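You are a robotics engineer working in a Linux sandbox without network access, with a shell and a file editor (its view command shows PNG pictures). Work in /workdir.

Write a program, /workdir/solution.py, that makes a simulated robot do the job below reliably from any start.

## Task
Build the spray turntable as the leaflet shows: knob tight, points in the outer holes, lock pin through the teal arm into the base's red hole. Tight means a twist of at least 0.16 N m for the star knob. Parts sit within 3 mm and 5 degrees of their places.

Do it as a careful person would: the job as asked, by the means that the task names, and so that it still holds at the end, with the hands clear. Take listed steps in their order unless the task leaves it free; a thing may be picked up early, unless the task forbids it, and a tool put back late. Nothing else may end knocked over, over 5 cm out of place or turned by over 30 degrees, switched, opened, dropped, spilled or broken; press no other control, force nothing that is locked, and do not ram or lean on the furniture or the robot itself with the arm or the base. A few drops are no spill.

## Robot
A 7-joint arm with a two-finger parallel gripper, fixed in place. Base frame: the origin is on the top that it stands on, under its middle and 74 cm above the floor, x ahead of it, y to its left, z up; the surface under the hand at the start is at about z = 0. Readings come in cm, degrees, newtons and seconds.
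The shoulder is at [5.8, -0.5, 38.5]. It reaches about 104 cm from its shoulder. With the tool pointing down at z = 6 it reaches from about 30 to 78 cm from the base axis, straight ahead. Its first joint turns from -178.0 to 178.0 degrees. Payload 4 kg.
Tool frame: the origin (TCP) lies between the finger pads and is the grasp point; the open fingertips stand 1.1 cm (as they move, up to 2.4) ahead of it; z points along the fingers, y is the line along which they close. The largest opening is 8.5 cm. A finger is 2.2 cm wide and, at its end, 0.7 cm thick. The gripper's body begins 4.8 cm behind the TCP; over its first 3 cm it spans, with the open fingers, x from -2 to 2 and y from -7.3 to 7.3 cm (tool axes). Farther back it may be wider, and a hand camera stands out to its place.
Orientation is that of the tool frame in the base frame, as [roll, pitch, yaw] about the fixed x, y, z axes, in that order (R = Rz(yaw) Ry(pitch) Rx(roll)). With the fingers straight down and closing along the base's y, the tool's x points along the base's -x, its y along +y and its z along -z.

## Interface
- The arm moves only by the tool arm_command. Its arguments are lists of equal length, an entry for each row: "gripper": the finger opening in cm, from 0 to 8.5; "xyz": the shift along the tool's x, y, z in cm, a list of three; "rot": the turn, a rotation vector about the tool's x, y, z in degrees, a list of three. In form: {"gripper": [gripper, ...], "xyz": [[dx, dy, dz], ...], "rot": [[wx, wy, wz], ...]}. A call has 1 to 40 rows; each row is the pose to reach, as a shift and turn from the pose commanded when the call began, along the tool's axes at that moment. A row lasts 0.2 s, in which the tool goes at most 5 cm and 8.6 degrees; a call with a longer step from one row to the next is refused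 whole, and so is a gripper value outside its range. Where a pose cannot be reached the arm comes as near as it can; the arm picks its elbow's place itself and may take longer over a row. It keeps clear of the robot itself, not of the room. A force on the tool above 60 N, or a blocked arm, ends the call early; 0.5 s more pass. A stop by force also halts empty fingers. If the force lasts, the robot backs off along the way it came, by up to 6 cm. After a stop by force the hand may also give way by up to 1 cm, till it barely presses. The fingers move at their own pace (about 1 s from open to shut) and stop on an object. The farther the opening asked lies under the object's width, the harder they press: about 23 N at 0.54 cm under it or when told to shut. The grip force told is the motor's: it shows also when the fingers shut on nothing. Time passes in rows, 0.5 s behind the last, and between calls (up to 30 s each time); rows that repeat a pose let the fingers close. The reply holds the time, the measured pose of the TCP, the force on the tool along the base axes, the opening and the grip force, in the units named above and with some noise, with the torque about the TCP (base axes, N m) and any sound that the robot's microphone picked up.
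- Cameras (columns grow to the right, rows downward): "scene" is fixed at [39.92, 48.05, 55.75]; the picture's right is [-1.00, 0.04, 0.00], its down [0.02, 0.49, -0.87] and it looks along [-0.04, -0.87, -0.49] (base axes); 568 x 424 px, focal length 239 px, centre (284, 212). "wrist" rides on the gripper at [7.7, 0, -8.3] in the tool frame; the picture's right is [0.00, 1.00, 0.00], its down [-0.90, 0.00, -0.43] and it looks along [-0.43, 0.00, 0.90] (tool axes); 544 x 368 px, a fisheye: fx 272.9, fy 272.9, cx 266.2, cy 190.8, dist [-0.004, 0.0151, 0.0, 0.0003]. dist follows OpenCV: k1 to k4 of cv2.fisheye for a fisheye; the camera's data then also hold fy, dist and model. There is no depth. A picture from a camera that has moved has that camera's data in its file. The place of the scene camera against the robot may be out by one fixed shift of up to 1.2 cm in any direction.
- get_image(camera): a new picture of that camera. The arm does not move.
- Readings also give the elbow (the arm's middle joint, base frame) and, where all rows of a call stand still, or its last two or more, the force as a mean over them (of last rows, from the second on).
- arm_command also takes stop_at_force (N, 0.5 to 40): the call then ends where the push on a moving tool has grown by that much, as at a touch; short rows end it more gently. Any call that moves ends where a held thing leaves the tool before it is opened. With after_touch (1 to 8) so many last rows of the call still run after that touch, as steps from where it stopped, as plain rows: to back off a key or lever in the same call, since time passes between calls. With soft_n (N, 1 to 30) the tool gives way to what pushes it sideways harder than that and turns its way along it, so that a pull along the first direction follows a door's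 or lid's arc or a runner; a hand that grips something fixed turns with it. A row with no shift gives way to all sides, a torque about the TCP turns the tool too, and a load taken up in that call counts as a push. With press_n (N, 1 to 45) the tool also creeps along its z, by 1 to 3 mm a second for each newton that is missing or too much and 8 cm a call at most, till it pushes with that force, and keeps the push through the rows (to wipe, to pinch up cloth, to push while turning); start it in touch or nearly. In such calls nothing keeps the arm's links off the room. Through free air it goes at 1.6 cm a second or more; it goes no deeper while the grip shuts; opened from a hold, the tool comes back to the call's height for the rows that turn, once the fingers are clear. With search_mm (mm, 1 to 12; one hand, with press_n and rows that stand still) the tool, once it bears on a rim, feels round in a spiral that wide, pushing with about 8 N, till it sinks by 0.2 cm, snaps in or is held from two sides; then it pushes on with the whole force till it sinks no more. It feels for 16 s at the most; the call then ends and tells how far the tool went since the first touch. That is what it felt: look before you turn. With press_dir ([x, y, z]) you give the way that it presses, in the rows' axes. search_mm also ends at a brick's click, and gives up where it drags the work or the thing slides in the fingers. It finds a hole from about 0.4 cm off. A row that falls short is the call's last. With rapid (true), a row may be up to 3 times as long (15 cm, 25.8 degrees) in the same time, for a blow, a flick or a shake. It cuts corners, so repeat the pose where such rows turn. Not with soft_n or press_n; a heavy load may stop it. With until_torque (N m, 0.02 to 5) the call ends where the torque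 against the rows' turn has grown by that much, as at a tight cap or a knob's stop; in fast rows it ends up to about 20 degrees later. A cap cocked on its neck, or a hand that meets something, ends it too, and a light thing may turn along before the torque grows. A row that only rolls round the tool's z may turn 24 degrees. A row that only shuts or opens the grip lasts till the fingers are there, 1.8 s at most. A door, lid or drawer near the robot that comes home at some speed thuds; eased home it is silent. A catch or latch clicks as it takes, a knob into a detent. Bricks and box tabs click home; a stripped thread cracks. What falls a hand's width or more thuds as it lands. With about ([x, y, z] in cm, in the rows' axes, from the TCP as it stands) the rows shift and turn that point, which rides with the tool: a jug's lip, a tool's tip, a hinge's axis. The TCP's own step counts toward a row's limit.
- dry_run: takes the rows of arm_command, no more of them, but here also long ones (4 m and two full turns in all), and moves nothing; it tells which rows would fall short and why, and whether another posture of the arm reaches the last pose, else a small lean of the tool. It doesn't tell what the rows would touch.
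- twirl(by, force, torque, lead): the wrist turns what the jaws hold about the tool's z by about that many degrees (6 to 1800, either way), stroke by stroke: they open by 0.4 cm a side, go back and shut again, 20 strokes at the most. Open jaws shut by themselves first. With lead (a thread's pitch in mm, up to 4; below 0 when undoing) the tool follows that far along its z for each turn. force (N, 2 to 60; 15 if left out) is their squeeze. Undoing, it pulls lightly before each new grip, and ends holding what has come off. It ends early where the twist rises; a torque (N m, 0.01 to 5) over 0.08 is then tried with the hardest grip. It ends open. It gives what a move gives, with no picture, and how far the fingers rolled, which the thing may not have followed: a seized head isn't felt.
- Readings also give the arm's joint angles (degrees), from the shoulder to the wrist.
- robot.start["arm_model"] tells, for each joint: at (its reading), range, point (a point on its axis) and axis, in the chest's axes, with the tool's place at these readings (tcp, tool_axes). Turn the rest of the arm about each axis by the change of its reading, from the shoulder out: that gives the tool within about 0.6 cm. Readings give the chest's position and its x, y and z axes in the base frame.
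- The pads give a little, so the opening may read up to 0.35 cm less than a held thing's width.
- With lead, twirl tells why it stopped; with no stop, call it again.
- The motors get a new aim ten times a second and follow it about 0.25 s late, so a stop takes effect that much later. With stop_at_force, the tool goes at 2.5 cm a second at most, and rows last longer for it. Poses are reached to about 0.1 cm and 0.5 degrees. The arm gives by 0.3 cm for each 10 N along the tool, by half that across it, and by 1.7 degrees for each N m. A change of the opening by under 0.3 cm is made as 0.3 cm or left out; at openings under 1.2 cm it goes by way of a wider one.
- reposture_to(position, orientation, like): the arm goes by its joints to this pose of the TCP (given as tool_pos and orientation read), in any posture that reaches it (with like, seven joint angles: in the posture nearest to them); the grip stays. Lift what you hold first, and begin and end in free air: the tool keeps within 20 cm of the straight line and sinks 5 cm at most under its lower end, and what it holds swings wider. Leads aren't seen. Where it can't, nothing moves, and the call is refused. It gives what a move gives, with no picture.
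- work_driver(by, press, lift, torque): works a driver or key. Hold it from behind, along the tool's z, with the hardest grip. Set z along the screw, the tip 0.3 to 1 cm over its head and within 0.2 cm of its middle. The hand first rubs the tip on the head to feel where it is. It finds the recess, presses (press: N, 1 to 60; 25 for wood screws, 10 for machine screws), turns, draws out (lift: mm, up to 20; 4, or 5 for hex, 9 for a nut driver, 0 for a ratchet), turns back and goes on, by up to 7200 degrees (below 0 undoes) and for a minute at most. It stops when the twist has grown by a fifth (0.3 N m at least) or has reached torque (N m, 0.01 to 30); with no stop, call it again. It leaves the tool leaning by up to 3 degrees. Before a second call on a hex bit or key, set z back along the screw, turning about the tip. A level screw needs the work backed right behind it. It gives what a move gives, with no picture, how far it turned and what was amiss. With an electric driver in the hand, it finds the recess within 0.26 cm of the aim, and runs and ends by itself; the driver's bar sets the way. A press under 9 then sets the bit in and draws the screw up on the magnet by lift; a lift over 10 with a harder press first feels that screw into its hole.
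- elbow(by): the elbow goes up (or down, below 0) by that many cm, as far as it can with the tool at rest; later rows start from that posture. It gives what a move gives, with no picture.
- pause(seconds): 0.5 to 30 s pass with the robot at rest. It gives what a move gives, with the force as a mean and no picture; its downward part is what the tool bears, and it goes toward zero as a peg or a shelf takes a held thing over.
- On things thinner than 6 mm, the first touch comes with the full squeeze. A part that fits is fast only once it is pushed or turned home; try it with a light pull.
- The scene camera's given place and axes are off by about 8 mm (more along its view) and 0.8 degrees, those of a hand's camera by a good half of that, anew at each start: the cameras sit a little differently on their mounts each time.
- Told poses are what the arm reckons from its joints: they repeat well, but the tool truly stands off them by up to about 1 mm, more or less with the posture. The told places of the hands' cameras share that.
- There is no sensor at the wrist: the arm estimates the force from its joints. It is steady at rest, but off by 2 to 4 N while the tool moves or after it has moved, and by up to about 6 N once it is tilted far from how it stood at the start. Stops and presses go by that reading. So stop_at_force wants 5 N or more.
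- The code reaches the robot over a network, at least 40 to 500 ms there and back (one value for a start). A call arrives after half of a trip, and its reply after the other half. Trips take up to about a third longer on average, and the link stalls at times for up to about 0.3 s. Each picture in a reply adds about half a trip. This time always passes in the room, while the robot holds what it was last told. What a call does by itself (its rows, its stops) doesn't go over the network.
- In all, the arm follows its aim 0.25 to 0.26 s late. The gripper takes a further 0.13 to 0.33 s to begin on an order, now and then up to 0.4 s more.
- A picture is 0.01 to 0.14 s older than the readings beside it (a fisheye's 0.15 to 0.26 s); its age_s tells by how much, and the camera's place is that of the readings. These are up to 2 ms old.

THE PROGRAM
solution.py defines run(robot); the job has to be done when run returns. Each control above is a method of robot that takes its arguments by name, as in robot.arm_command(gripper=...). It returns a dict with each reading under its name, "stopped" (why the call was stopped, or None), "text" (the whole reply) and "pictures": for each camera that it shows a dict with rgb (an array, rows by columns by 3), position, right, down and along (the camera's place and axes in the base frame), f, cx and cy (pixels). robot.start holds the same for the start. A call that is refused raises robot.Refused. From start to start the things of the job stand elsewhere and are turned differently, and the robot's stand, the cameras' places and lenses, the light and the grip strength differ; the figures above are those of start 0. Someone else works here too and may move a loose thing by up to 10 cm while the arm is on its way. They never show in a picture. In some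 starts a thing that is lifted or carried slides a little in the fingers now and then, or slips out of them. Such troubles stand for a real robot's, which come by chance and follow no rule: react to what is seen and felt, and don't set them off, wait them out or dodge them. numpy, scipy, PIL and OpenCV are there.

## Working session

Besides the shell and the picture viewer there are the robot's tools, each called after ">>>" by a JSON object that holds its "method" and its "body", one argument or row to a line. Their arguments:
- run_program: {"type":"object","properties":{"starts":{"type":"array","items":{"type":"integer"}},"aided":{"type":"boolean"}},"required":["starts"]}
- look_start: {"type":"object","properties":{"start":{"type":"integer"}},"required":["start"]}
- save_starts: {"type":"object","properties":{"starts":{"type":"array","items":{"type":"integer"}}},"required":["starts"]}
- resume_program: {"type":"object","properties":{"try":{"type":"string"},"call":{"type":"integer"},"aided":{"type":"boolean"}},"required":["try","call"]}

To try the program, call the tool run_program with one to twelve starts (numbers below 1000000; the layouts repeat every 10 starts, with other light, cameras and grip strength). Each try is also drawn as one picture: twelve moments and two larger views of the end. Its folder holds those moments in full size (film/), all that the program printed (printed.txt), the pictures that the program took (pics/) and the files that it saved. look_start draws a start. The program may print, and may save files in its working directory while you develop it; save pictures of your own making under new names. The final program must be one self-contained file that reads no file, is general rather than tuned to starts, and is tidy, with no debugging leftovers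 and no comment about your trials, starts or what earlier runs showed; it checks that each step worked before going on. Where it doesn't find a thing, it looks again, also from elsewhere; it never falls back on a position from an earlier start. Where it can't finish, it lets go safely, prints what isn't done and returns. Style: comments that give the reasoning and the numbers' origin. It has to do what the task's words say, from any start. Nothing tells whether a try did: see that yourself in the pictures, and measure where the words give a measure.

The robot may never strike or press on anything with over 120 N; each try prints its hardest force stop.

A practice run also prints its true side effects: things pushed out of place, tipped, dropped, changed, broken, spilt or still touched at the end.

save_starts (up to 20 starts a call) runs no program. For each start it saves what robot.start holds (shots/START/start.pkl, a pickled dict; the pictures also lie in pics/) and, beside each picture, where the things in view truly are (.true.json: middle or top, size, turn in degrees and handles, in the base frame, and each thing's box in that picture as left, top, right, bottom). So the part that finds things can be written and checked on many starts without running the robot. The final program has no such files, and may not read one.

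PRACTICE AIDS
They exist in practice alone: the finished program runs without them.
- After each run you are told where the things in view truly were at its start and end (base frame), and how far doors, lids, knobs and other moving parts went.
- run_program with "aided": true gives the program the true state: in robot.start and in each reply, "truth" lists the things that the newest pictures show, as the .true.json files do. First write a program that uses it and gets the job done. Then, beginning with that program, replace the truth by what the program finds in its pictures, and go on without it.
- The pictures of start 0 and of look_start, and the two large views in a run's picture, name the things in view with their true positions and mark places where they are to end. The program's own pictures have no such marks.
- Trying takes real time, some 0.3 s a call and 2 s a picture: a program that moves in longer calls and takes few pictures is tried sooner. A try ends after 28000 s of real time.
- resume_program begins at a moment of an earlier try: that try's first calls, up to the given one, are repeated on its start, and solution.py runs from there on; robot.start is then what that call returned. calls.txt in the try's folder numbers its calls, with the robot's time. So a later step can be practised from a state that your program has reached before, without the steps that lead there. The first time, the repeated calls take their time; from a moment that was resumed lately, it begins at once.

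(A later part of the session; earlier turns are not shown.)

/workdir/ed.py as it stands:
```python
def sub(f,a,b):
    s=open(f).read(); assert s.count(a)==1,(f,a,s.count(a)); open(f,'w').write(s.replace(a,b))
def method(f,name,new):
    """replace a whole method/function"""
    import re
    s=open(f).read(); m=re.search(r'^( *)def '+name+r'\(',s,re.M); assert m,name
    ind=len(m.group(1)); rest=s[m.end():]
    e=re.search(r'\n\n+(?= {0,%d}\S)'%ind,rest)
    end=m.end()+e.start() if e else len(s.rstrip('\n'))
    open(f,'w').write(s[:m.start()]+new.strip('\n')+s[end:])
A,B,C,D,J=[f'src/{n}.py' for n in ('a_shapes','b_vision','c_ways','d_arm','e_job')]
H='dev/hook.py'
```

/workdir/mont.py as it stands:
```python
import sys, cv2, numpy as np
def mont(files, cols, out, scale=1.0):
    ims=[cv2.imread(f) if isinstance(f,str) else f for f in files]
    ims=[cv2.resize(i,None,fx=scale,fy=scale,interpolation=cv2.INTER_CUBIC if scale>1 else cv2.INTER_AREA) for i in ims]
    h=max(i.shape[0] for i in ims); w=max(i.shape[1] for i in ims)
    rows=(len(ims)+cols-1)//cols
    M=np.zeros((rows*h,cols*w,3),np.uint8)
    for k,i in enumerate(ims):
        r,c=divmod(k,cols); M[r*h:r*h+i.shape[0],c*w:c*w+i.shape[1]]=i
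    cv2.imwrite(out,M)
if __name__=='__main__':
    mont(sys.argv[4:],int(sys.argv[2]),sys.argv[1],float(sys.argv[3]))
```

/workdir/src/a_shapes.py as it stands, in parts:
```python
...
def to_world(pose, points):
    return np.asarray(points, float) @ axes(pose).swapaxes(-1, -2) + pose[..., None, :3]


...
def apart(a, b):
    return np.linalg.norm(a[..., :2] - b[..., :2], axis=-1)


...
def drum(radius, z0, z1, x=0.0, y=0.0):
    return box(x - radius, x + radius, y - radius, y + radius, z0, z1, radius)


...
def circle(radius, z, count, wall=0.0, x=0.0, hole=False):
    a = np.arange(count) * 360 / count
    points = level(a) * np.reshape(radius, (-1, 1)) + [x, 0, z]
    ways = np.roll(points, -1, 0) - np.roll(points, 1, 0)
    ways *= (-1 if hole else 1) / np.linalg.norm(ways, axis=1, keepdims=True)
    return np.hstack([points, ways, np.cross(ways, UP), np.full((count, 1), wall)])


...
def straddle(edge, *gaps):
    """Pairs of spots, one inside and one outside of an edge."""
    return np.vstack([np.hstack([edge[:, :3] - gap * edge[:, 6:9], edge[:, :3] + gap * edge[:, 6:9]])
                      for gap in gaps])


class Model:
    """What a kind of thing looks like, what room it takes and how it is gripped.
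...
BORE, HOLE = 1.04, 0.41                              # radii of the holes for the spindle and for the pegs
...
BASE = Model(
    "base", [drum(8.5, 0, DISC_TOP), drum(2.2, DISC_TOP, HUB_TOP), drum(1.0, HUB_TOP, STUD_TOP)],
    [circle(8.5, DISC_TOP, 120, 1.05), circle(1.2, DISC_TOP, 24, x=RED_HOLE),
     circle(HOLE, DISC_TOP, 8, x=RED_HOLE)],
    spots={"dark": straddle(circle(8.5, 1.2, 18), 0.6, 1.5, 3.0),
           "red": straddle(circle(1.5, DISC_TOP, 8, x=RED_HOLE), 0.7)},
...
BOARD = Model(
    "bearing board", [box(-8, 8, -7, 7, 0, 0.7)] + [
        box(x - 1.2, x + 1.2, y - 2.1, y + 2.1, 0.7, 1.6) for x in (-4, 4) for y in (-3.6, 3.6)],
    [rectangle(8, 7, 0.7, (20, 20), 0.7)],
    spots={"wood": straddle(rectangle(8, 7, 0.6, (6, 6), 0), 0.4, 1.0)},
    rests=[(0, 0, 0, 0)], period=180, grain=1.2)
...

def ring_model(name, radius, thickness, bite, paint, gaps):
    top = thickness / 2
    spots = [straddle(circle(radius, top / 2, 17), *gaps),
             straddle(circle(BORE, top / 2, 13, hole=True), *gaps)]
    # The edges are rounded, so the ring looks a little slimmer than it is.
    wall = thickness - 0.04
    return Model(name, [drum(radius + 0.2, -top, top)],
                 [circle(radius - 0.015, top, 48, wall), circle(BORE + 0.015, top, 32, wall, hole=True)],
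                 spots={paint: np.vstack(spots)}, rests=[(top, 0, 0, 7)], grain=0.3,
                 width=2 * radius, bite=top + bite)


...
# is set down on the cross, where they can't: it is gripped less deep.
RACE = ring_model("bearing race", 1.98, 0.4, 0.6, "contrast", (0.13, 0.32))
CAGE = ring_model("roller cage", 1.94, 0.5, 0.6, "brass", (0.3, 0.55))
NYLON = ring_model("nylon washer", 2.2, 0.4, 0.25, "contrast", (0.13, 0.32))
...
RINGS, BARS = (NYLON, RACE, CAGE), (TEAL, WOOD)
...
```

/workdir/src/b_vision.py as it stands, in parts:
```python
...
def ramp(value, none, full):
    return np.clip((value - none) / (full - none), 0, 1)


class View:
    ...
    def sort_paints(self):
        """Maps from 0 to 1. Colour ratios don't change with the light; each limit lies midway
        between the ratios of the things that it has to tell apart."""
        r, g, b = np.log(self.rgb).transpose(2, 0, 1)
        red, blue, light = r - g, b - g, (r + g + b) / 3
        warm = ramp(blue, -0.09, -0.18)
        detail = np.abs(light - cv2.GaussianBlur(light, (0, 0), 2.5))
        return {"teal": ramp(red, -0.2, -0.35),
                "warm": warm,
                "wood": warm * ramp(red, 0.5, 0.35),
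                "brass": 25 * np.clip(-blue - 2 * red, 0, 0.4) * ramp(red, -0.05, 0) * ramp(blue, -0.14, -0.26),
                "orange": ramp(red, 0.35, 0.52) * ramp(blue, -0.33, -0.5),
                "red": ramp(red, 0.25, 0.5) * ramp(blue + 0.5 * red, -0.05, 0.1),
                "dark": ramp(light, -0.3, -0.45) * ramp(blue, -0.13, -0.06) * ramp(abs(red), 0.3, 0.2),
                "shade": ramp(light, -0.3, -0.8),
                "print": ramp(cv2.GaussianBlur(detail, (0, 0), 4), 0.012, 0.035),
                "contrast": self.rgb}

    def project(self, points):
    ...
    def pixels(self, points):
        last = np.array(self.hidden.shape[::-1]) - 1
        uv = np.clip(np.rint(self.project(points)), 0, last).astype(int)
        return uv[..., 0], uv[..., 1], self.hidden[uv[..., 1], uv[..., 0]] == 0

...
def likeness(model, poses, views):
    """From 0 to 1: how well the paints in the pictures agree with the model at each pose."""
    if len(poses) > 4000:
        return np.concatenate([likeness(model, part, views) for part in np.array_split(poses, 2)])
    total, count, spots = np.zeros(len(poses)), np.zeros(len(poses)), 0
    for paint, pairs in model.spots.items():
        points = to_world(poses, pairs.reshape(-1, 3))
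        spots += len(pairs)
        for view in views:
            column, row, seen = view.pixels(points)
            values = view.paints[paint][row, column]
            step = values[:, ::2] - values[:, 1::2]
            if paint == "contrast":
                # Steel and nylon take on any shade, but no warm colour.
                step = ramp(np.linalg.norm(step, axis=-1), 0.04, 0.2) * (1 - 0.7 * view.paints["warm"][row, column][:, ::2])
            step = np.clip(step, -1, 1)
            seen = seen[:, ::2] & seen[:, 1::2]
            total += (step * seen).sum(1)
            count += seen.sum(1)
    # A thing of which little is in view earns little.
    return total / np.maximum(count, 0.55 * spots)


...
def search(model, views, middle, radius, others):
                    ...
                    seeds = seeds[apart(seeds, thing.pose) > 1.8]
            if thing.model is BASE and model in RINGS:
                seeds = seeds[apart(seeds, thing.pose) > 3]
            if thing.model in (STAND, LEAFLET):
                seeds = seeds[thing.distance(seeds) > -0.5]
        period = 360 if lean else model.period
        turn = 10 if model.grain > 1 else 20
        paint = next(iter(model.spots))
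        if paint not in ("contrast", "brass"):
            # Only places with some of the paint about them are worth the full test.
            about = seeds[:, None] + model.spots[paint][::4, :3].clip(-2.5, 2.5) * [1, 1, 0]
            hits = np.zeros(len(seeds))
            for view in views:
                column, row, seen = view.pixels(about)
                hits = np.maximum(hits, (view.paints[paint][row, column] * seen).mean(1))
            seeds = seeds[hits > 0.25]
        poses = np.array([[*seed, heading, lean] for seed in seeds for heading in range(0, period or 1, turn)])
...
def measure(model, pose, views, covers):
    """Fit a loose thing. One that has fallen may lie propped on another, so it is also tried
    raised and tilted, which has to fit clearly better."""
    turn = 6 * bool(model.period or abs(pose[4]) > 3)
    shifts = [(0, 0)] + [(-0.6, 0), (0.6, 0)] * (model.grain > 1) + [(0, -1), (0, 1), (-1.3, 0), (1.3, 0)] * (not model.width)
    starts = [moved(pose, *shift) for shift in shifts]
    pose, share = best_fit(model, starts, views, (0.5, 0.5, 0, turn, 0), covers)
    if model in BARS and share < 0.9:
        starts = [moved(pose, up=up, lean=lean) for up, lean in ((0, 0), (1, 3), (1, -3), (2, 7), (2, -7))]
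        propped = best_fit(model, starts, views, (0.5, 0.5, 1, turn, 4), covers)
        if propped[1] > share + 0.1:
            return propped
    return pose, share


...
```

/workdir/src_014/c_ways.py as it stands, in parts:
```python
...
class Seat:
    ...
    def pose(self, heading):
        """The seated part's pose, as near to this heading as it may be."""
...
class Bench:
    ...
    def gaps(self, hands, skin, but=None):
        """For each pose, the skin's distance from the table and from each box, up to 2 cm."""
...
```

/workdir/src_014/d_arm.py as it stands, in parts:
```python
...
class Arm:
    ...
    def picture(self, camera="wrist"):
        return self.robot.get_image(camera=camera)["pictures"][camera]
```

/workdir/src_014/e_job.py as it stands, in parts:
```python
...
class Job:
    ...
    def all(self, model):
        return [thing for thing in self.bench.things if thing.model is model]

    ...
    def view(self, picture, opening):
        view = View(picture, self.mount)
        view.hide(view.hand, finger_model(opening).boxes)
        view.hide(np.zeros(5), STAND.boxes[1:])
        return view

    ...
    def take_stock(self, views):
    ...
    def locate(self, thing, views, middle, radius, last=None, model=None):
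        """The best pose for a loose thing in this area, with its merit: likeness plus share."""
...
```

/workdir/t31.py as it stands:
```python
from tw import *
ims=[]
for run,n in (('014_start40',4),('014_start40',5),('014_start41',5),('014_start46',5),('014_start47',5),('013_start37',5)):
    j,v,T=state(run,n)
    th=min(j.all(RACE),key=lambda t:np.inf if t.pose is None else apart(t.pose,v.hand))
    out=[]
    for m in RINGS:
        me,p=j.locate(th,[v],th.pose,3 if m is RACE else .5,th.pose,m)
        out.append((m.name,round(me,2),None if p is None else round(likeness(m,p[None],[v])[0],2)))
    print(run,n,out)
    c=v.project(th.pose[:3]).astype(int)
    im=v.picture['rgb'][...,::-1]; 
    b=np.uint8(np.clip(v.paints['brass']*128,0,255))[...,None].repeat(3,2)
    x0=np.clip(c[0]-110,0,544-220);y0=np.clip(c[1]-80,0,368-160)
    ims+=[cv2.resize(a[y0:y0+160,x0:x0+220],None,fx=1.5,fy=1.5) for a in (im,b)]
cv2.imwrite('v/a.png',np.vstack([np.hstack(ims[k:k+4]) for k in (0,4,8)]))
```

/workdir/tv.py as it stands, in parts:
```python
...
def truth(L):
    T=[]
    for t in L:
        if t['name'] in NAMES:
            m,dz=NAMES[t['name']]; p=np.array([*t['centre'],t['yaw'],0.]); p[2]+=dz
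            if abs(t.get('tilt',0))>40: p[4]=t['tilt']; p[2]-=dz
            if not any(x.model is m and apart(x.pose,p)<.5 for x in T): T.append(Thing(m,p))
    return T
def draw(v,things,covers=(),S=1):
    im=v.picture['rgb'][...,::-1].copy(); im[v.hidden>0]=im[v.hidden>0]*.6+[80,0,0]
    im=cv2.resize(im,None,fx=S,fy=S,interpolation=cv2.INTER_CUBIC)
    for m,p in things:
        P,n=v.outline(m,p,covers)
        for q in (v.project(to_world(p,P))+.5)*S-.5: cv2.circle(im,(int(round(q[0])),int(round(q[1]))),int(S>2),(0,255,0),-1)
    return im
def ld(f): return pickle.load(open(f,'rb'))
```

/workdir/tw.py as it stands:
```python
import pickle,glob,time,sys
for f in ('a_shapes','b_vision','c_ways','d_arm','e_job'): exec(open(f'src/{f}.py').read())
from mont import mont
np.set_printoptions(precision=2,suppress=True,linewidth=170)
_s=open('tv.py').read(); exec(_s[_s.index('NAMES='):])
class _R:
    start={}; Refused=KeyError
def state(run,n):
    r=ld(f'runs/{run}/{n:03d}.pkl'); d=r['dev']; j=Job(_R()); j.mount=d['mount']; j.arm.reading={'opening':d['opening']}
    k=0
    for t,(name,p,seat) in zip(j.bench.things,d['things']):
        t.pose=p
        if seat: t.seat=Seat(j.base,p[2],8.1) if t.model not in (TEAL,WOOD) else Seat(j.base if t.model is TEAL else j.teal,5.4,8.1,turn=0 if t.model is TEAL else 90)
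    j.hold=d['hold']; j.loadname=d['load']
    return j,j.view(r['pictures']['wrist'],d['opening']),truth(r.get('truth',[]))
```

```bash
cd /workdir && cat > t42.py <<'E'
exec(open('tw.py').read())
for run,mount,pics,op,L in ld('v/surveys.pkl')[int(sys.argv[1])::2]:
    T=truth(L); j=Job(_R()); j.mount=mount; W=list(map(j.view,pics,op)); j.base.pose=[t for t in T if t.model is BASE][0].pose
    t0=time.time(); j.take_stock(W); out=[]
    for t in j.bench.things[2:-1]:
        c=[x for x in T if x.model is t.model]
        if t.pose is None:
            c=[x for x in c if all(o.pose is None or o.model is not x.model or apart(o.pose,x.pose)>1 for o in j.bench.things)]
            s=''
            if c:
                p,sh=measure(t.model,c[0].pose,W,[]); s='(true: l%.2f s%.2f)'%(likeness(t.model,p[None],W)[0],sh)
            out.append(t.model.name+' NONE'+s); continue
        if not c: continue
        c=min(c,key=lambda x:apart(x.pose,t.pose)); e=np.linalg.norm(c.pose[:3]-t.pose[:3])
        if e>.45 or abs(c.pose[4]-t.pose[4])>10 and c.pose[4]==0: out.append(f'{t.model.name} e{e:.2f} t{t.pose[4]:.0f}')
    print(run,'%.0fs'%(time.time()-t0),out,flush=True)
E
(timeout 570 python t42.py 0 > v/o0 & timeout 570 python t42.py 1 > v/o1; wait; sort v/o0 v/o1)
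```

```text
009_start20 8s []
009_start21 9s []
009_start22 8s []
009_start23 8s []
009_start24 8s []
009_start25 8s ['painting point e1.27 t111']
009_start26 8s []
009_start27 8s ['painting point e0.67 t111']
009_start28 8s []
009_start29 8s []
011_start30 8s []
011_start35 8s ['painting point NONE(true: l0.29 s0.74)']
011_start36 8s []
013_start32 8s []
013_start33 8s ['lock pin NONE(true: l0.45 s0.57)']
013_start37 7s ['painting point NONE(true: l0.45 s1.00)']
014_start40 8s []
014_start41 8s []
014_start42 8s []
014_start43 13s ['lock pin NONE(true: l0.46 s0.58)', 'roller cage NONE(true: l0.15 s0.86)']
014_start44 9s []
014_start45 8s ['painting point e1.35 t111']
014_start46 8s []
014_start47 8s ['painting point e0.85 t111']
014_start48 12s ['roller cage NONE(true: l0.09 s0.96)']
014_start49 8s []
```

```bash
cd /workdir && cat > t43.py <<'E'
exec(open('tw.py').read())
ims=[];row=[]
for run,mount,pics,op,L in ld('v/surveys.pkl')[10:]:
    T=truth(L); j=Job(_R()); j.mount=mount; W=list(map(j.view,pics,op))
    c=[x for x in T if x.model is CAGE][0]; b=[x for x in T if x.model is BOARD][0]
    p,sh=measure(CAGE,c.pose,W,[])
    v=min([v for v in W if v.pixels(p[None,:3])[2][0]],key=lambda v:np.linalg.norm(v.project(p[:3])-[266,190]))
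    def col(P):
        cc,rw,s=v.pixels(P); R,G,Bl=np.log(v.rgb[rw,cc][s]).T; return np.array([np.median(R-G),np.median(Bl-G),np.median((R+G+Bl)/3)])
    print(run,'l%.2f'%likeness(CAGE,p[None],W)[0],'cage',col(to_world(p,circle(1.5,0.2,24)[:,:3])),'board',col(to_world(p,circle(2.6,0.2,24)[:,:3])),'hole',col(to_world(p,circle(0.5,0.2,24)[:,:3])))
    u=v.project(p[:3]).astype(int); im=np.pad(v.picture['rgb'][...,::-1],((30,30),(30,30),(0,0)))[u[1]:u[1]+60,u[0]:u[0]+60]
    ims.append(cv2.resize(im,None,fx=3,fy=3,interpolation=cv2.INTER_CUBIC))
cv2.imwrite('v/a.png',np.vstack([np.hstack(ims[k:k+8]) for k in (0,8)]))
E
timeout 300 python t43.py
```

```text
011_start30 l0.83 cage [ 0.09 -0.32 -0.25] board [ 0.08 -0.25 -0.23] hole [ 0.26 -0.44 -0.81]Traceback (most recent call last):
  File "/workdir/t43.py", line 5, in <module>
    c=[x for x in T if x.model is CAGE][0]; b=[x for x in T if x.model is BOARD][0]
                                              ~~~~~~~~~~~~~~~~~~~~~~~~~~~~~~~~~~^^^
IndexError: list index out of range
```

View /workdir/v/a.png

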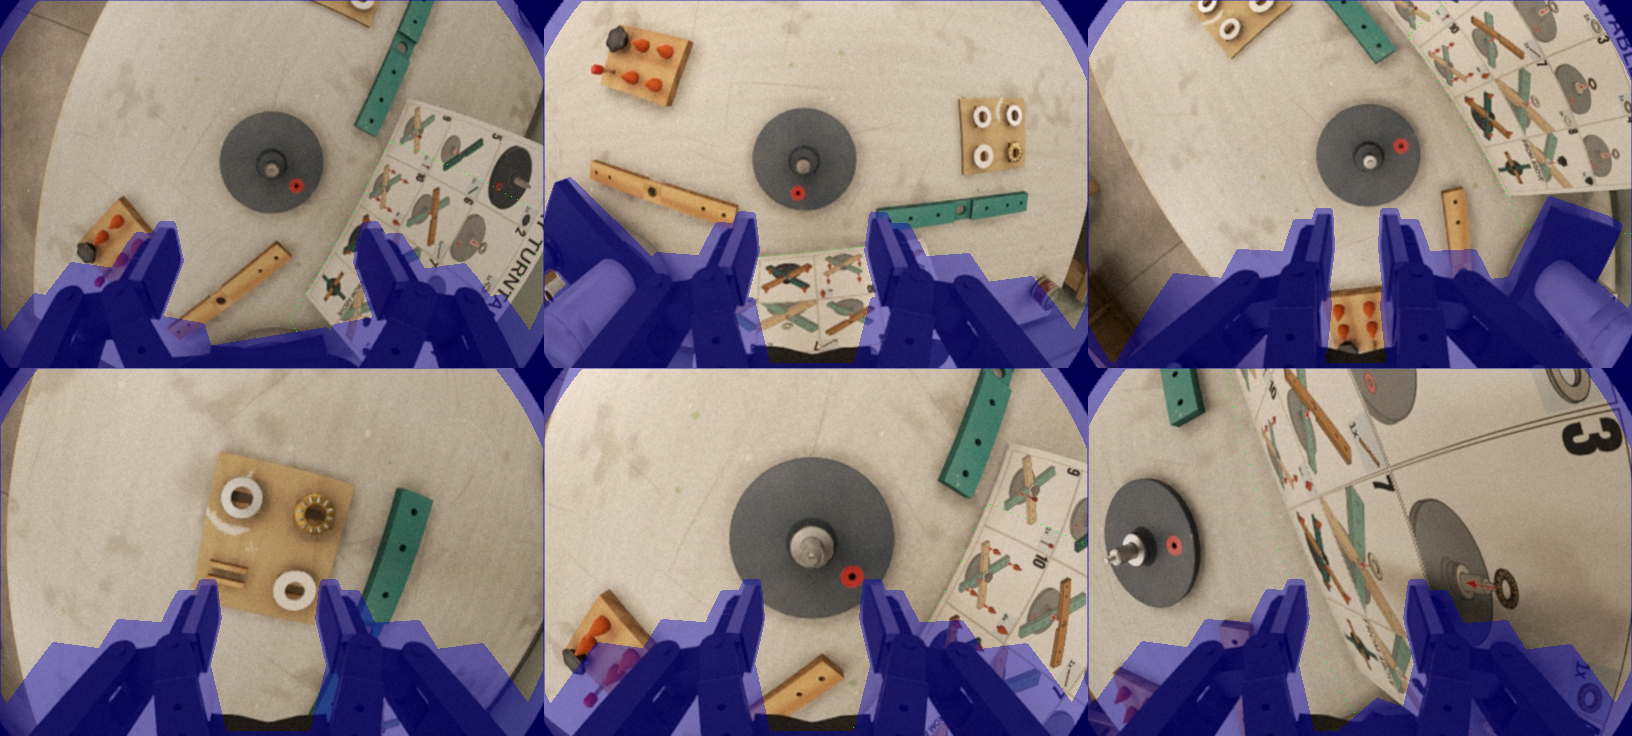

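```bash
cd /workdir && sed -i "s/; b=\[x for x in T if x.model is BOARD\]\[0\]//" t43.py && timeout 300 python t43.py && cat > t44.py <<'E'
exec(open('tw.py').read())
D=ld('v/rings.pkl')
for m in RINGS:
    o=[]
    for run,n,p,h in D[m.name]:
        if h: continue
        j,v,T=state(run,n); q,sh=measure(m,p,[v],[]); o.append((likeness(m,q[None],[v])[0],sh,apart(p,q)))
    o=np.array(o); print(m.name,'\n',o.T)
E
timeout 200 python t44.py
```

```text
011_start30 l0.83 cage [ 0.09 -0.32 -0.25] board [ 0.08 -0.25 -0.23] hole [ 0.26 -0.44 -0.81]
011_start35 l0.73 cage [ 0.11 -0.3  -0.25] board [ 0.12 -0.28 -0.26] hole [ 0.3  -0.53 -1.08]
011_start36 l0.63 cage [ 0.11 -0.3  -0.21] board [ 0.12 -0.27 -0.27] hole [ 0.25 -0.46 -1.11]
013_start32 l0.91 cage [ 0.09 -0.31 -0.21] board [ 0.09 -0.24 -0.26] hole [ 0.25 -0.45 -1.03]
013_start33 l0.50 cage [ 0.11 -0.28 -0.31] board [ 0.11 -0.26 -0.31] hole [ 0.28 -0.51 -0.95]
013_start37 l0.82 cage [ 0.02 -0.27 -0.08] board [ 0.07 -0.22 -0.14] hole [ 0.3  -0.45 -1.04]
014_start40 l0.68 cage [ 0.1  -0.32 -0.15] board [ 0.13 -0.27 -0.31] hole [ 0.28 -0.47 -1.19]
014_start41 l0.83 cage [ 0.1  -0.34 -0.19] board [ 0.12 -0.28 -0.29] hole [ 0.3  -0.48 -1.  ]
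014_start42 l0.72 cage [ 0.1  -0.32 -0.15] board [ 0.13 -0.28 -0.24] hole [ 0.26 -0.5  -0.95]
014_start43 l0.15 cage [ 0.12 -0.28 -0.33] board [ 0.13 -0.28 -0.37] hole [ 0.3  -0.61 -1.21]
014_start44 l0.75 cage [ 0.11 -0.35 -0.23] board [ 0.12 -0.28 -0.29] hole [ 0.32 -0.56 -1.07]
014_start45 l0.68 cage [ 0.1  -0.3  -0.19] board [ 0.1  -0.26 -0.23] hole [ 0.27 -0.52 -0.88]
014_start46 l0.75 cage [ 0.11 -0.34 -0.21] board [ 0.13 -0.26 -0.31] hole [ 0.27 -0.41 -1.28]
014_start47 l0.80 cage [ 0.09 -0.33 -0.24] board [ 0.09 -0.27 -0.25] hole [ 0.29 -0.47 -1.01]
014_start48 l0.09 cage [ 0.14 -0.28 -0.33] board [ 0.13 -0.24 -0.33] hole [ 0.29 -0.49 -1.03]
014_start49 l0.87 cage [ 0.08 -0.31 -0.2 ] board [ 0.09 -0.22 -0.27] hole [ 0.25 -0.45 -1.01]
nylon washer 
 [[0.98 1.   1.   0.99 1.   1.   1.   1.  ]
 [0.89 0.94 0.74 0.9  0.87 0.95 0.92 0.83]
 [0.1  0.06 0.04 0.02 0.05 0.08 0.05 0.16]]
bearing race 
 [[0.85 0.88 0.83 0.81 0.94 0.87 0.88 0.95 0.75 0.88 0.74 0.75 0.74 0.75 0.83 0.72 0.73 0.81 0.89 0.79 0.84 0.81 0.91 0.88 0.79 0.78 0.86 0.78 0.63 0.81 0.64 0.87 0.89
  1.   0.97]
 [0.82 0.75 0.77 0.88 0.76 0.67 0.77 0.7  0.75 0.84 0.76 0.75 0.69 0.69 0.72 0.71 0.76 0.74 0.65 0.75 0.95 0.8  0.72 0.66 0.69 0.68 0.68 0.79 0.75 0.75 0.72 0.69 0.74
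  0.8  0.81]
 [0.07 0.09 0.05 0.09 0.   0.05 0.05 0.07 0.05 0.13 0.03 0.07 0.08 0.17 0.07 0.16 0.17 0.05 0.05 0.07 0.05 0.01 0.08 0.03 0.06 0.1  0.12 0.14 0.07 0.02 0.06 0.06 0.01
  0.05 0.1 ]]
roller cage 
 [[0.52 0.69 0.49 0.54 0.72 0.69 0.64 0.58 0.72 0.63 0.67 0.66 0.64 0.67 0.68]
 [0.5  0.89 0.84 0.79 0.81 0.81 0.75 0.84 0.65 0.69 0.76 0.8  0.89 0.86 0.74]
 [0.08 0.05 0.12 0.1  0.08 0.16 0.11 0.04 0.05 0.06 0.05 0.09 0.07 0.   0.1 ]]
```

View /workdir/v/a.png

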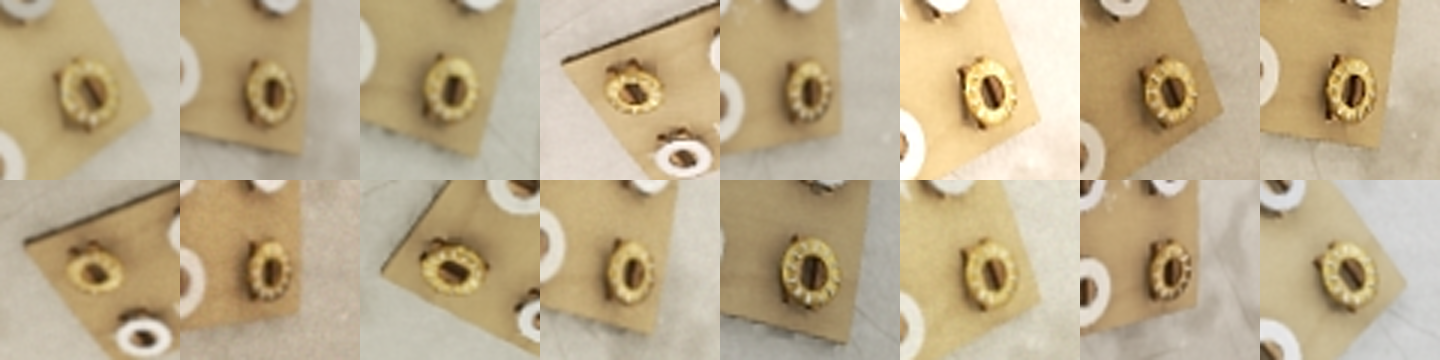

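```bash
cd /workdir && python - <<'E'
from ed import *
sub(B,'''                "brass": 25 * np.clip(-blue - 2 * red, 0, 0.4) * ramp(red, -0.05, 0) * ramp(blue, -0.14, -0.26),
''','''                "brass": cv2.dilate(ramp(blue, -0.15, -0.25) * ramp(red, 0.26, 0.18), np.ones((3, 3))),
                "grey": 1 - 0.7 * warm,
''')
sub(B,''' 0.012, 0.035),
                "contrast": self.rgb}''',''' 0.012, 0.035)}''')
sub(B,'''            step = values[:, ::2] - values[:, 1::2]
            if paint == "contrast":
                # Steel and nylon take on any shade, but no warm colour.
                step = ramp(np.linalg.norm(step, axis=-1), 0.04, 0.2) * (1 - 0.7 * view.paints["warm"][row, column][:, ::2])
            step = np.clip(step, -1, 1)
''','''            step = values[:, ::2] - values[:, 1::2]
            if model in RINGS:
                # A shiny ring takes on any shade, also that of its ground: any contrast counts.
                colours = view.rgb[row, column]
                contrast = np.linalg.norm(colours[:, ::2] - colours[:, 1::2], axis=-1)
                step = values[:, ::2] * ramp(contrast, 0.04, 0.2)
''')
sub(B,'''        if paint not in ("contrast", "brass"):''','''        if model not in RINGS:''')
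s=open(A).read().replace('"contrast"','"grey"').replace('"brass", (0.3, 0.55))','"brass", (0.13, 0.32))'); open(A,'w').write(s)
E
cat > t45.py <<'E'
exec(open('tw.py').read())
for run,mount,pics,op,L in ld('v/surveys.pkl')[int(sys.argv[1])::2]:
    T=truth(L); j=Job(_R()); j.mount=mount; W=list(map(j.view,pics,op)); j.base.pose=[t for t in T if t.model is BASE][0].pose
    j.take_stock(W); t=j.all(CAGE)[0]; c=[x for x in T if x.model is CAGE][0]
    p,sh=measure(CAGE,c.pose,W,[]); l=likeness(CAGE,p[None],W)[0]
    j.mistakes=[(CAGE,c.pose)]; f1=j.locate(t,W,j.base.pose,70); f2=j.locate(t,W,j.board.pose,8)
    print(run,'found' if t.pose is not None and apart(t.pose,c.pose)<.4 else 'MISS','l%.2f s%.2f'%(l,sh),'false %.2f %.2f'%(f1[0],f2[0]),flush=True)
E
(timeout 570 python t45.py 0 > v/o0 & timeout 570 python t45.py 1 > v/o1; wait; sort v/o0 v/o1); timeout 100 python t44.py | tail -4;  timeout 100 python t31.py
```

```text
009_start20 found l0.75 s0.84 false 1.17 1.42
009_start21 found l0.78 s0.91 false 1.16 1.14
009_start22 found l0.74 s0.89 false 1.19 1.07
009_start23 found l0.77 s0.91 false 1.10 1.06
009_start24 found l0.69 s0.75 false 1.09 1.14
009_start25 found l0.79 s0.85 false 0.99 1.03
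009_start26 found l0.67 s0.74 false 1.08 1.10
009_start27 found l0.78 s0.79 false 1.29 1.15
009_start28 found l0.70 s0.95 false 1.06 1.03
009_start29 found l0.73 s0.95 false 1.28 1.24
011_start30 MISS l0.68 s0.90 false 1.18 1.19
011_start35 found l0.72 s0.85 false 1.08 1.07
011_start36 found l0.79 s0.76 false 1.08 1.09
013_start32 found l0.76 s0.87 false 1.06 1.11
013_start33 found l0.76 s0.86 false 0.93 1.10
013_start37 MISS l0.72 s0.94 false 1.33 1.33
014_start40 found l0.81 s0.78 false 1.39 1.39
014_start41 found l0.78 s0.90 false 1.24 1.29
014_start42 found l0.72 s0.82 false 1.20 1.22
014_start43 found l0.75 s0.86 false 1.13 1.16
014_start44 found l0.76 s0.83 false 1.11 1.11
014_start45 found l0.79 s0.88 false 1.06 1.08
014_start46 found l0.79 s0.82 false 1.27 1.25
014_start47 MISS l0.69 s0.88 false 1.21 1.20
014_start48 found l0.76 s0.96 false 1.10 1.17
014_start49 MISS l0.71 s0.92 false 1.25 1.27
roller cage 
 [[0.64 0.65 0.69 0.75 0.66 0.56 0.52 0.6  0.56 0.59 0.64 0.72 0.51 0.62 0.79]
 [0.5  0.89 0.84 0.79 0.81 0.81 0.75 0.84 0.65 0.69 0.76 0.8  0.89 0.86 0.74]
 [0.08 0.05 0.12 0.1  0.08 0.16 0.11 0.04 0.05 0.06 0.05 0.09 0.07 0.   0.1 ]]
014_start40 4 [('nylon washer', np.float64(1.11), np.float64(0.63)), ('bearing race', np.float64(1.81), np.float64(0.85)), ('roller cage', np.float64(0.96), np.float64(0.05))]
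014_start40 5 [('nylon washer', np.float64(1.08), np.float64(0.6)), ('bearing race', np.float64(1.49), np.float64(0.75)), ('roller cage', np.float64(0.82), np.float64(0.02))]
014_start41 5 [('nylon washer', np.float64(0.96), np.float64(0.57)), ('bearing race', np.float64(1.52), np.float64(0.75)), ('roller cage', np.float64(0.78), np.float64(0.0))]
014_start46 5 [('nylon washer', np.float64(0.98), np.float64(0.57)), ('bearing race', np.float64(1.52), np.float64(0.77)), ('roller cage', np.float64(0.77), np.float64(0.0))]
014_start47 5 [('nylon washer', np.float64(0.95), np.float64(0.49)), ('bearing race', np.float64(1.38), np.float64(0.61)), ('roller cage', np.float64(0.72), np.float64(0.02))]
013_start37 5 [('nylon washer', np.float64(1.19), np.float64(0.74)), ('bearing race', np.float64(1.68), np.float64(0.94)), ('roller cage', np.float64(0.79), np.float64(0.0))]
```

```bash
cd /workdir && python - <<'E'
from ed import *
sub(B,'''                "brass": cv2.dilate(ramp(blue, -0.15, -0.25) * ramp(red, 0.26, 0.18), np.ones((3, 3))),
''','''                "brass": ramp(-blue - 2 * red, 0, 0.04) * ramp(blue, -0.14, -0.26),
                "yellow": cv2.dilate(ramp(blue, -0.15, -0.25) * ramp(red, 0.26, 0.18), np.ones((3, 3))),
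''')
sub(B,'''            if model in RINGS:
                # A shiny''','''            if paint in ("grey", "yellow"):
                # A shiny''')
method(A,'ring_model','''
def ring_model(name, radius, thickness, bite, **gaps):
    top = thickness / 2
    rims = np.vstack([circle(radius, top / 2, 17), circle(BORE, top / 2, 13, hole=True)])
    # The edges are rounded, so the ring looks a little slimmer than it is.
    wall = thickness - 0.04
    return Model(name, [drum(radius + 0.2, -top, top)],
                 [circle(radius - 0.015, top, 48, wall), circle(BORE + 0.015, top, 32, wall, hole=True)],
                 spots={paint: straddle(rims, *gaps[paint]) for paint in gaps}, rests=[(top, 0, 0, 7)],
                 grain=0.3, width=2 * radius, bite=top + bite)
''')
s=open(A).read().replace('"grey", (0.13, 0.32))','grey=(0.13, 0.32))').replace('"brass", (0.13, 0.32))','yellow=(0.13, 0.32), brass=(0.3, 0.55))'); open(A,'w').write(s)
E
grep -n "ring_model" -B3 src/a_shapes.py | tail -9
sed -i "s/'found' if t.pose is not None and apart(t.pose,c.pose)<.4 else 'MISS'/'found' if t.pose is not None and apart(t.pose,c.pose)<.4 else 'MISS %s %s'%(t.pose,c.pose)/" t45.py
(timeout 570 python t45.py 0 > v/o0 & timeout 570 python t45.py 1 > v/o1; wait; sort v/o0 v/o1); timeout 100 python t44.py | tail -4;  timeout 100 python t31.py | head -2
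```

```text
198-
199:def ring_model(name, radius, thickness, bite, **gaps):
--
209-
210-# The rails leave 0.9 cm under a ring, so the fingertips can reach 0.6 cm below it. The washer
211-# is set down on the cross, where they can't: it is gripped less deep.
212:RACE = ring_model("bearing race", 1.98, 0.4, 0.6, grey=(0.13, 0.32))
213:CAGE = ring_model("roller cage", 1.94, 0.5, 0.6, yellow=(0.13, 0.32), brass=(0.3, 0.55))
214:NYLON = ring_model("nylon washer", 2.2, 0.4, 0.25, grey=(0.13, 0.32))
009_start20 found l0.54 s0.84 false 0.96 0.96
009_start21 found l0.62 s0.91 false 0.78 0.75
009_start22 found l0.53 s0.89 false 0.86 0.92
009_start23 MISS [ 75.87 -39.55   1.85   0.    -0.  ] [ 75.5 -39.4   1.9 142.    0. ] l0.51 s0.91 false 0.80 0.82
009_start24 found l0.46 s0.75 false 0.88 1.04
009_start25 found l0.57 s0.85 false 0.86 0.88
009_start26 found l0.50 s0.74 false 0.93 0.96
009_start27 found l0.52 s0.79 false 0.98 0.97
009_start28 found l0.60 s0.95 false 0.90 0.89
009_start29 found l0.59 s0.95 false 1.02 1.01
011_start30 found l0.51 s0.90 false 1.04 1.03
011_start35 found l0.52 s0.85 false 0.92 0.92
011_start36 found l0.55 s0.76 false 0.70 0.73
013_start32 found l0.58 s0.87 false 0.89 0.87
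013_start33 found l0.54 s0.86 false 0.81 0.85
013_start37 found l0.54 s0.94 false 1.02 1.02
014_start40 found l0.62 s0.78 false 1.00 0.94
014_start41 found l0.61 s0.90 false 0.93 0.95
014_start42 found l0.56 s0.82 false 0.84 0.84
014_start43 found l0.41 s0.86 false 0.95 0.79
014_start44 found l0.58 s0.83 false 0.89 0.90
014_start45 found l0.52 s0.88 false 1.01 0.99
014_start46 found l0.68 s0.82 false 0.80 0.82
014_start47 found l0.50 s0.88 false 1.03 1.06
014_start48 found l0.46 s0.96 false 1.01 1.04
014_start49 found l0.55 s0.92 false 1.01 1.03
roller cage 
 [[0.57 0.67 0.58 0.65 0.68 0.61 0.58 0.59 0.64 0.6  0.63 0.63 0.58 0.65 0.67]
 [0.5  0.89 0.84 0.79 0.81 0.81 0.75 0.84 0.65 0.69 0.76 0.8  0.89 0.86 0.74]
 [0.08 0.05 0.12 0.1  0.08 0.16 0.11 0.04 0.05 0.06 0.05 0.09 0.07 0.   0.1 ]]
014_start40 4 [('nylon washer', np.float64(1.11), np.float64(0.63)), ('bearing race', np.float64(1.81), np.float64(0.85)), ('roller cage', np.float64(0.93), np.float64(0.02))]
014_start40 5 [('nylon washer', np.float64(1.08), np.float64(0.6)), ('bearing race', np.float64(1.49), np.float64(0.75)), ('roller cage', np.float64(0.81), np.float64(0.0))]
```

```bash
cd /workdir && python - <<'E'
from ed import *
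sub(B,'''"brass": ramp(-blue - 2 * red, 0, 0.04) * ramp(blue, -0.14, -0.26),''','''"brass": 10 * ramp(-blue - 2 * red, 0, 0.4) * ramp(blue, -0.14, -0.26),''')
sub(B,'''            step = values[:, ::2] - values[:, 1::2]
''','''            step = np.clip(values[:, ::2] - values[:, 1::2], -1, 1)
''')
sub(B,'''"""Maps from 0 to 1. Colour ratios don't change with the light; each limit lies midway
        between the ratios of the things that it has to tell apart."""''','''"""Maps of how much each pixel looks like a paint. Colour ratios don't change with the
        light; each limit lies midway between the ratios of the things that it has to tell apart."""''')
E
(timeout 570 python t45.py 0 > v/o0 & timeout 570 python t45.py 1 > v/o1; wait; sort v/o0 v/o1 | awk '{printf "%s | ", $0} END{print ""}'); cat > t46.py <<'E'
exec(open('tw.py').read())
D=ld('v/rings.pkl'); ims=[]
for run,n,p,h in [d for d in D[CAGE.name] if not d[3]][:3]:
    j,v,T=state(run,n); q,sh=measure(CAGE,p,[v],[]); print(run,n,sh,v.hand)
    c=v.project(p[:3]).astype(int); im=draw(v,[(CAGE,q)],(),4); ims.append(im[(c[1]-50)*4:(c[1]+50)*4,(c[0]-55)*4:(c[0]+55)*4])
cv2.imwrite('v/a.png',np.hstack(ims))
E
timeout 100 python t46.py
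```

```text
009_start20 found l0.78 s0.84 false 0.95 0.93 | 009_start21 found l0.69 s0.91 false 0.72 0.72 | 009_start22 found l0.81 s0.89 false 0.91 0.96 | 009_start23 MISS [ 75.87 -39.55   1.85   0.    -0.  ] [ 75.5 -39.4   1.9 142.    0. ] l0.59 s0.91 false 0.80 0.80 | 009_start24 found l0.68 s0.75 false 0.90 1.06 | 009_start25 found l0.75 s0.85 false 0.81 0.84 | 009_start26 found l0.72 s0.74 false 0.97 0.95 | 009_start27 found l0.69 s0.79 false 0.97 0.98 | 009_start28 found l0.62 s0.95 false 0.63 0.66 | 009_start29 found l0.79 s0.95 false 1.02 1.01 | 011_start30 found l0.75 s0.90 false 0.98 0.98 | 011_start35 found l0.72 s0.85 false 0.72 0.92 | 011_start36 found l0.71 s0.76 false 0.71 0.68 | 013_start32 found l0.84 s0.87 false 0.90 0.96 | 013_start33 found l0.63 s0.86 false 0.81 0.85 | 013_start37 found l0.84 s0.94 false 0.87 1.03 | 014_start40 found l0.74 s0.78 false 1.00 0.94 | 014_start41 found l0.80 s0.90 false 0.93 1.00 | 014_start42 found l0.72 s0.82 false 0.86 0.86 | 014_start43 found l0.45 s0.86 false 0.87 0.74 | 014_start44 found l0.75 s0.83 false 0.72 0.90 | 014_start45 found l0.73 s0.88 false 1.02 0.99 | 014_start46 found l0.77 s0.82 false 0.82 0.80 | 014_start47 found l0.75 s0.88 false 1.00 1.02 | 014_start48 found l0.42 s0.96 false 0.99 1.01 | 014_start49 found l0.79 s0.92 false 1.00 1.03 | 
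013_start32 10 0.5 [ 41.91  10.45   5.22 -30.35   0.02]
013_start33 13 0.8875 [ 74.71 -39.4    5.83 -14.82  20.05]
013_start37 15 0.8404255319148937 [ 78.2  -16.21   5.15 -60.03   9.76]
```

View /workdir/v/a.png

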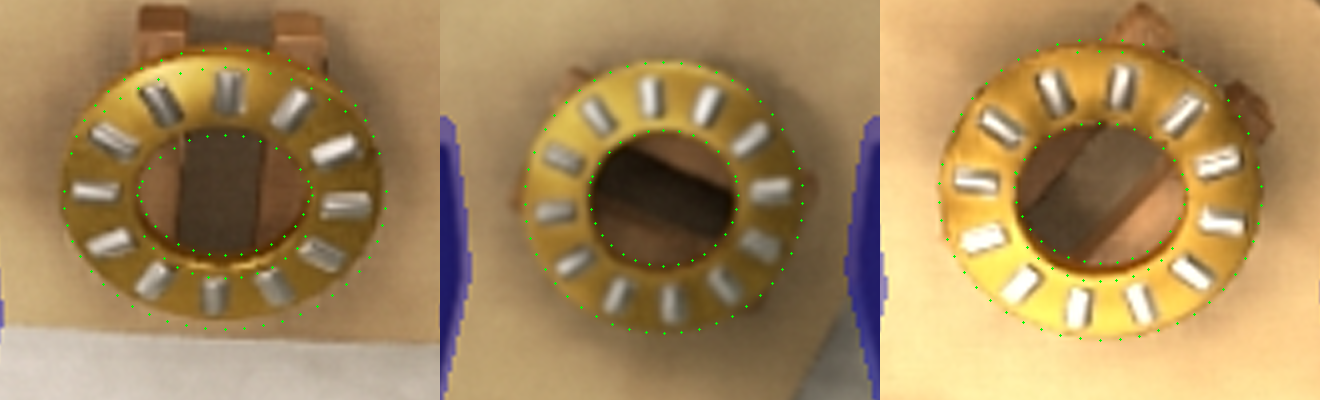

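```bash
cd /workdir && python - <<'E'
from ed import *
sub(A,'''    # The edges are rounded, so the ring looks a little slimmer than it is.
    wall = thickness - 0.04
    return Model(name, [drum(radius + 0.2, -top, top)],
                 [circle(radius - 0.015, top, 48, wall), circle(BORE + 0.015, top, 32, wall, hole=True)],
''','''    # Each ring's body is 0.4 cm thick. Its edges are rounded, so it looks a little slimmer.
    return Model(name, [drum(radius + 0.2, -top, top)],
                 [circle(radius - 0.015, 0.19, 48, 0.37), circle(BORE + 0.015, 0.19, 32, 0.37, hole=True)],
''')
sub(B,'''    shifts = [(0, 0)] + [(-0.6, 0), (0.6, 0)] * (model.grain > 1) + [(0, -1), (0, 1), (-1.3, 0), (1.3, 0)] * (not model.width)
''','''    shifts = [(0, 0)]
    if not model.width:
        shifts += [(-0.6, 0), (0.6, 0), (0, -1), (0, 1), (-1.3, 0), (1.3, 0)]
    elif model in BARS:
        shifts += [(-0.6, 0), (0.6, 0)]
    elif len(views) == 1:
        shifts += [(-0.12, 0), (0.12, 0), (0, -0.12), (0, 0.12)]
''')
E
timeout 200 python t44.py
```

```text
nylon washer 
 [[0.98 1.   1.   0.99 1.   1.   1.   1.  ]
 [0.88 0.93 0.76 0.86 0.9  0.92 0.92 0.82]
 [0.1  0.05 0.05 0.01 0.04 0.09 0.04 0.16]]
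bearing race 
 [[0.85 0.87 0.83 0.81 0.94 0.88 0.88 0.96 0.77 0.87 0.74 0.75 0.73 0.75 0.84 0.72 0.73 0.81 0.87 0.79 0.84 0.81 0.9  0.88 0.79 0.79 0.86 0.78 0.63 0.81 0.64 0.87 0.89
  1.   0.97]
 [0.79 0.74 0.76 0.9  0.79 0.77 0.78 0.72 0.76 0.84 0.76 0.72 0.75 0.78 0.75 0.74 0.83 0.71 0.73 0.73 0.94 0.78 0.71 0.75 0.68 0.67 0.74 0.82 0.75 0.74 0.73 0.7  0.74
  0.8  0.8 ]
 [0.05 0.09 0.06 0.09 0.01 0.08 0.04 0.05 0.05 0.13 0.03 0.07 0.08 0.16 0.07 0.16 0.16 0.05 0.04 0.07 0.05 0.02 0.09 0.04 0.06 0.11 0.11 0.15 0.08 0.02 0.06 0.05 0.01
  0.06 0.1 ]]
roller cage 
 [[0.64 0.67 0.6  0.69 0.69 0.61 0.59 0.59 0.61 0.61 0.62 0.7  0.56 0.65 0.75]
 [0.84 0.86 0.88 0.76 0.86 0.83 0.76 0.84 0.77 0.78 0.77 0.73 0.88 0.8  0.76]
 [0.17 0.04 0.11 0.1  0.09 0.15 0.1  0.04 0.07 0.06 0.06 0.07 0.08 0.02 0.07]]
```

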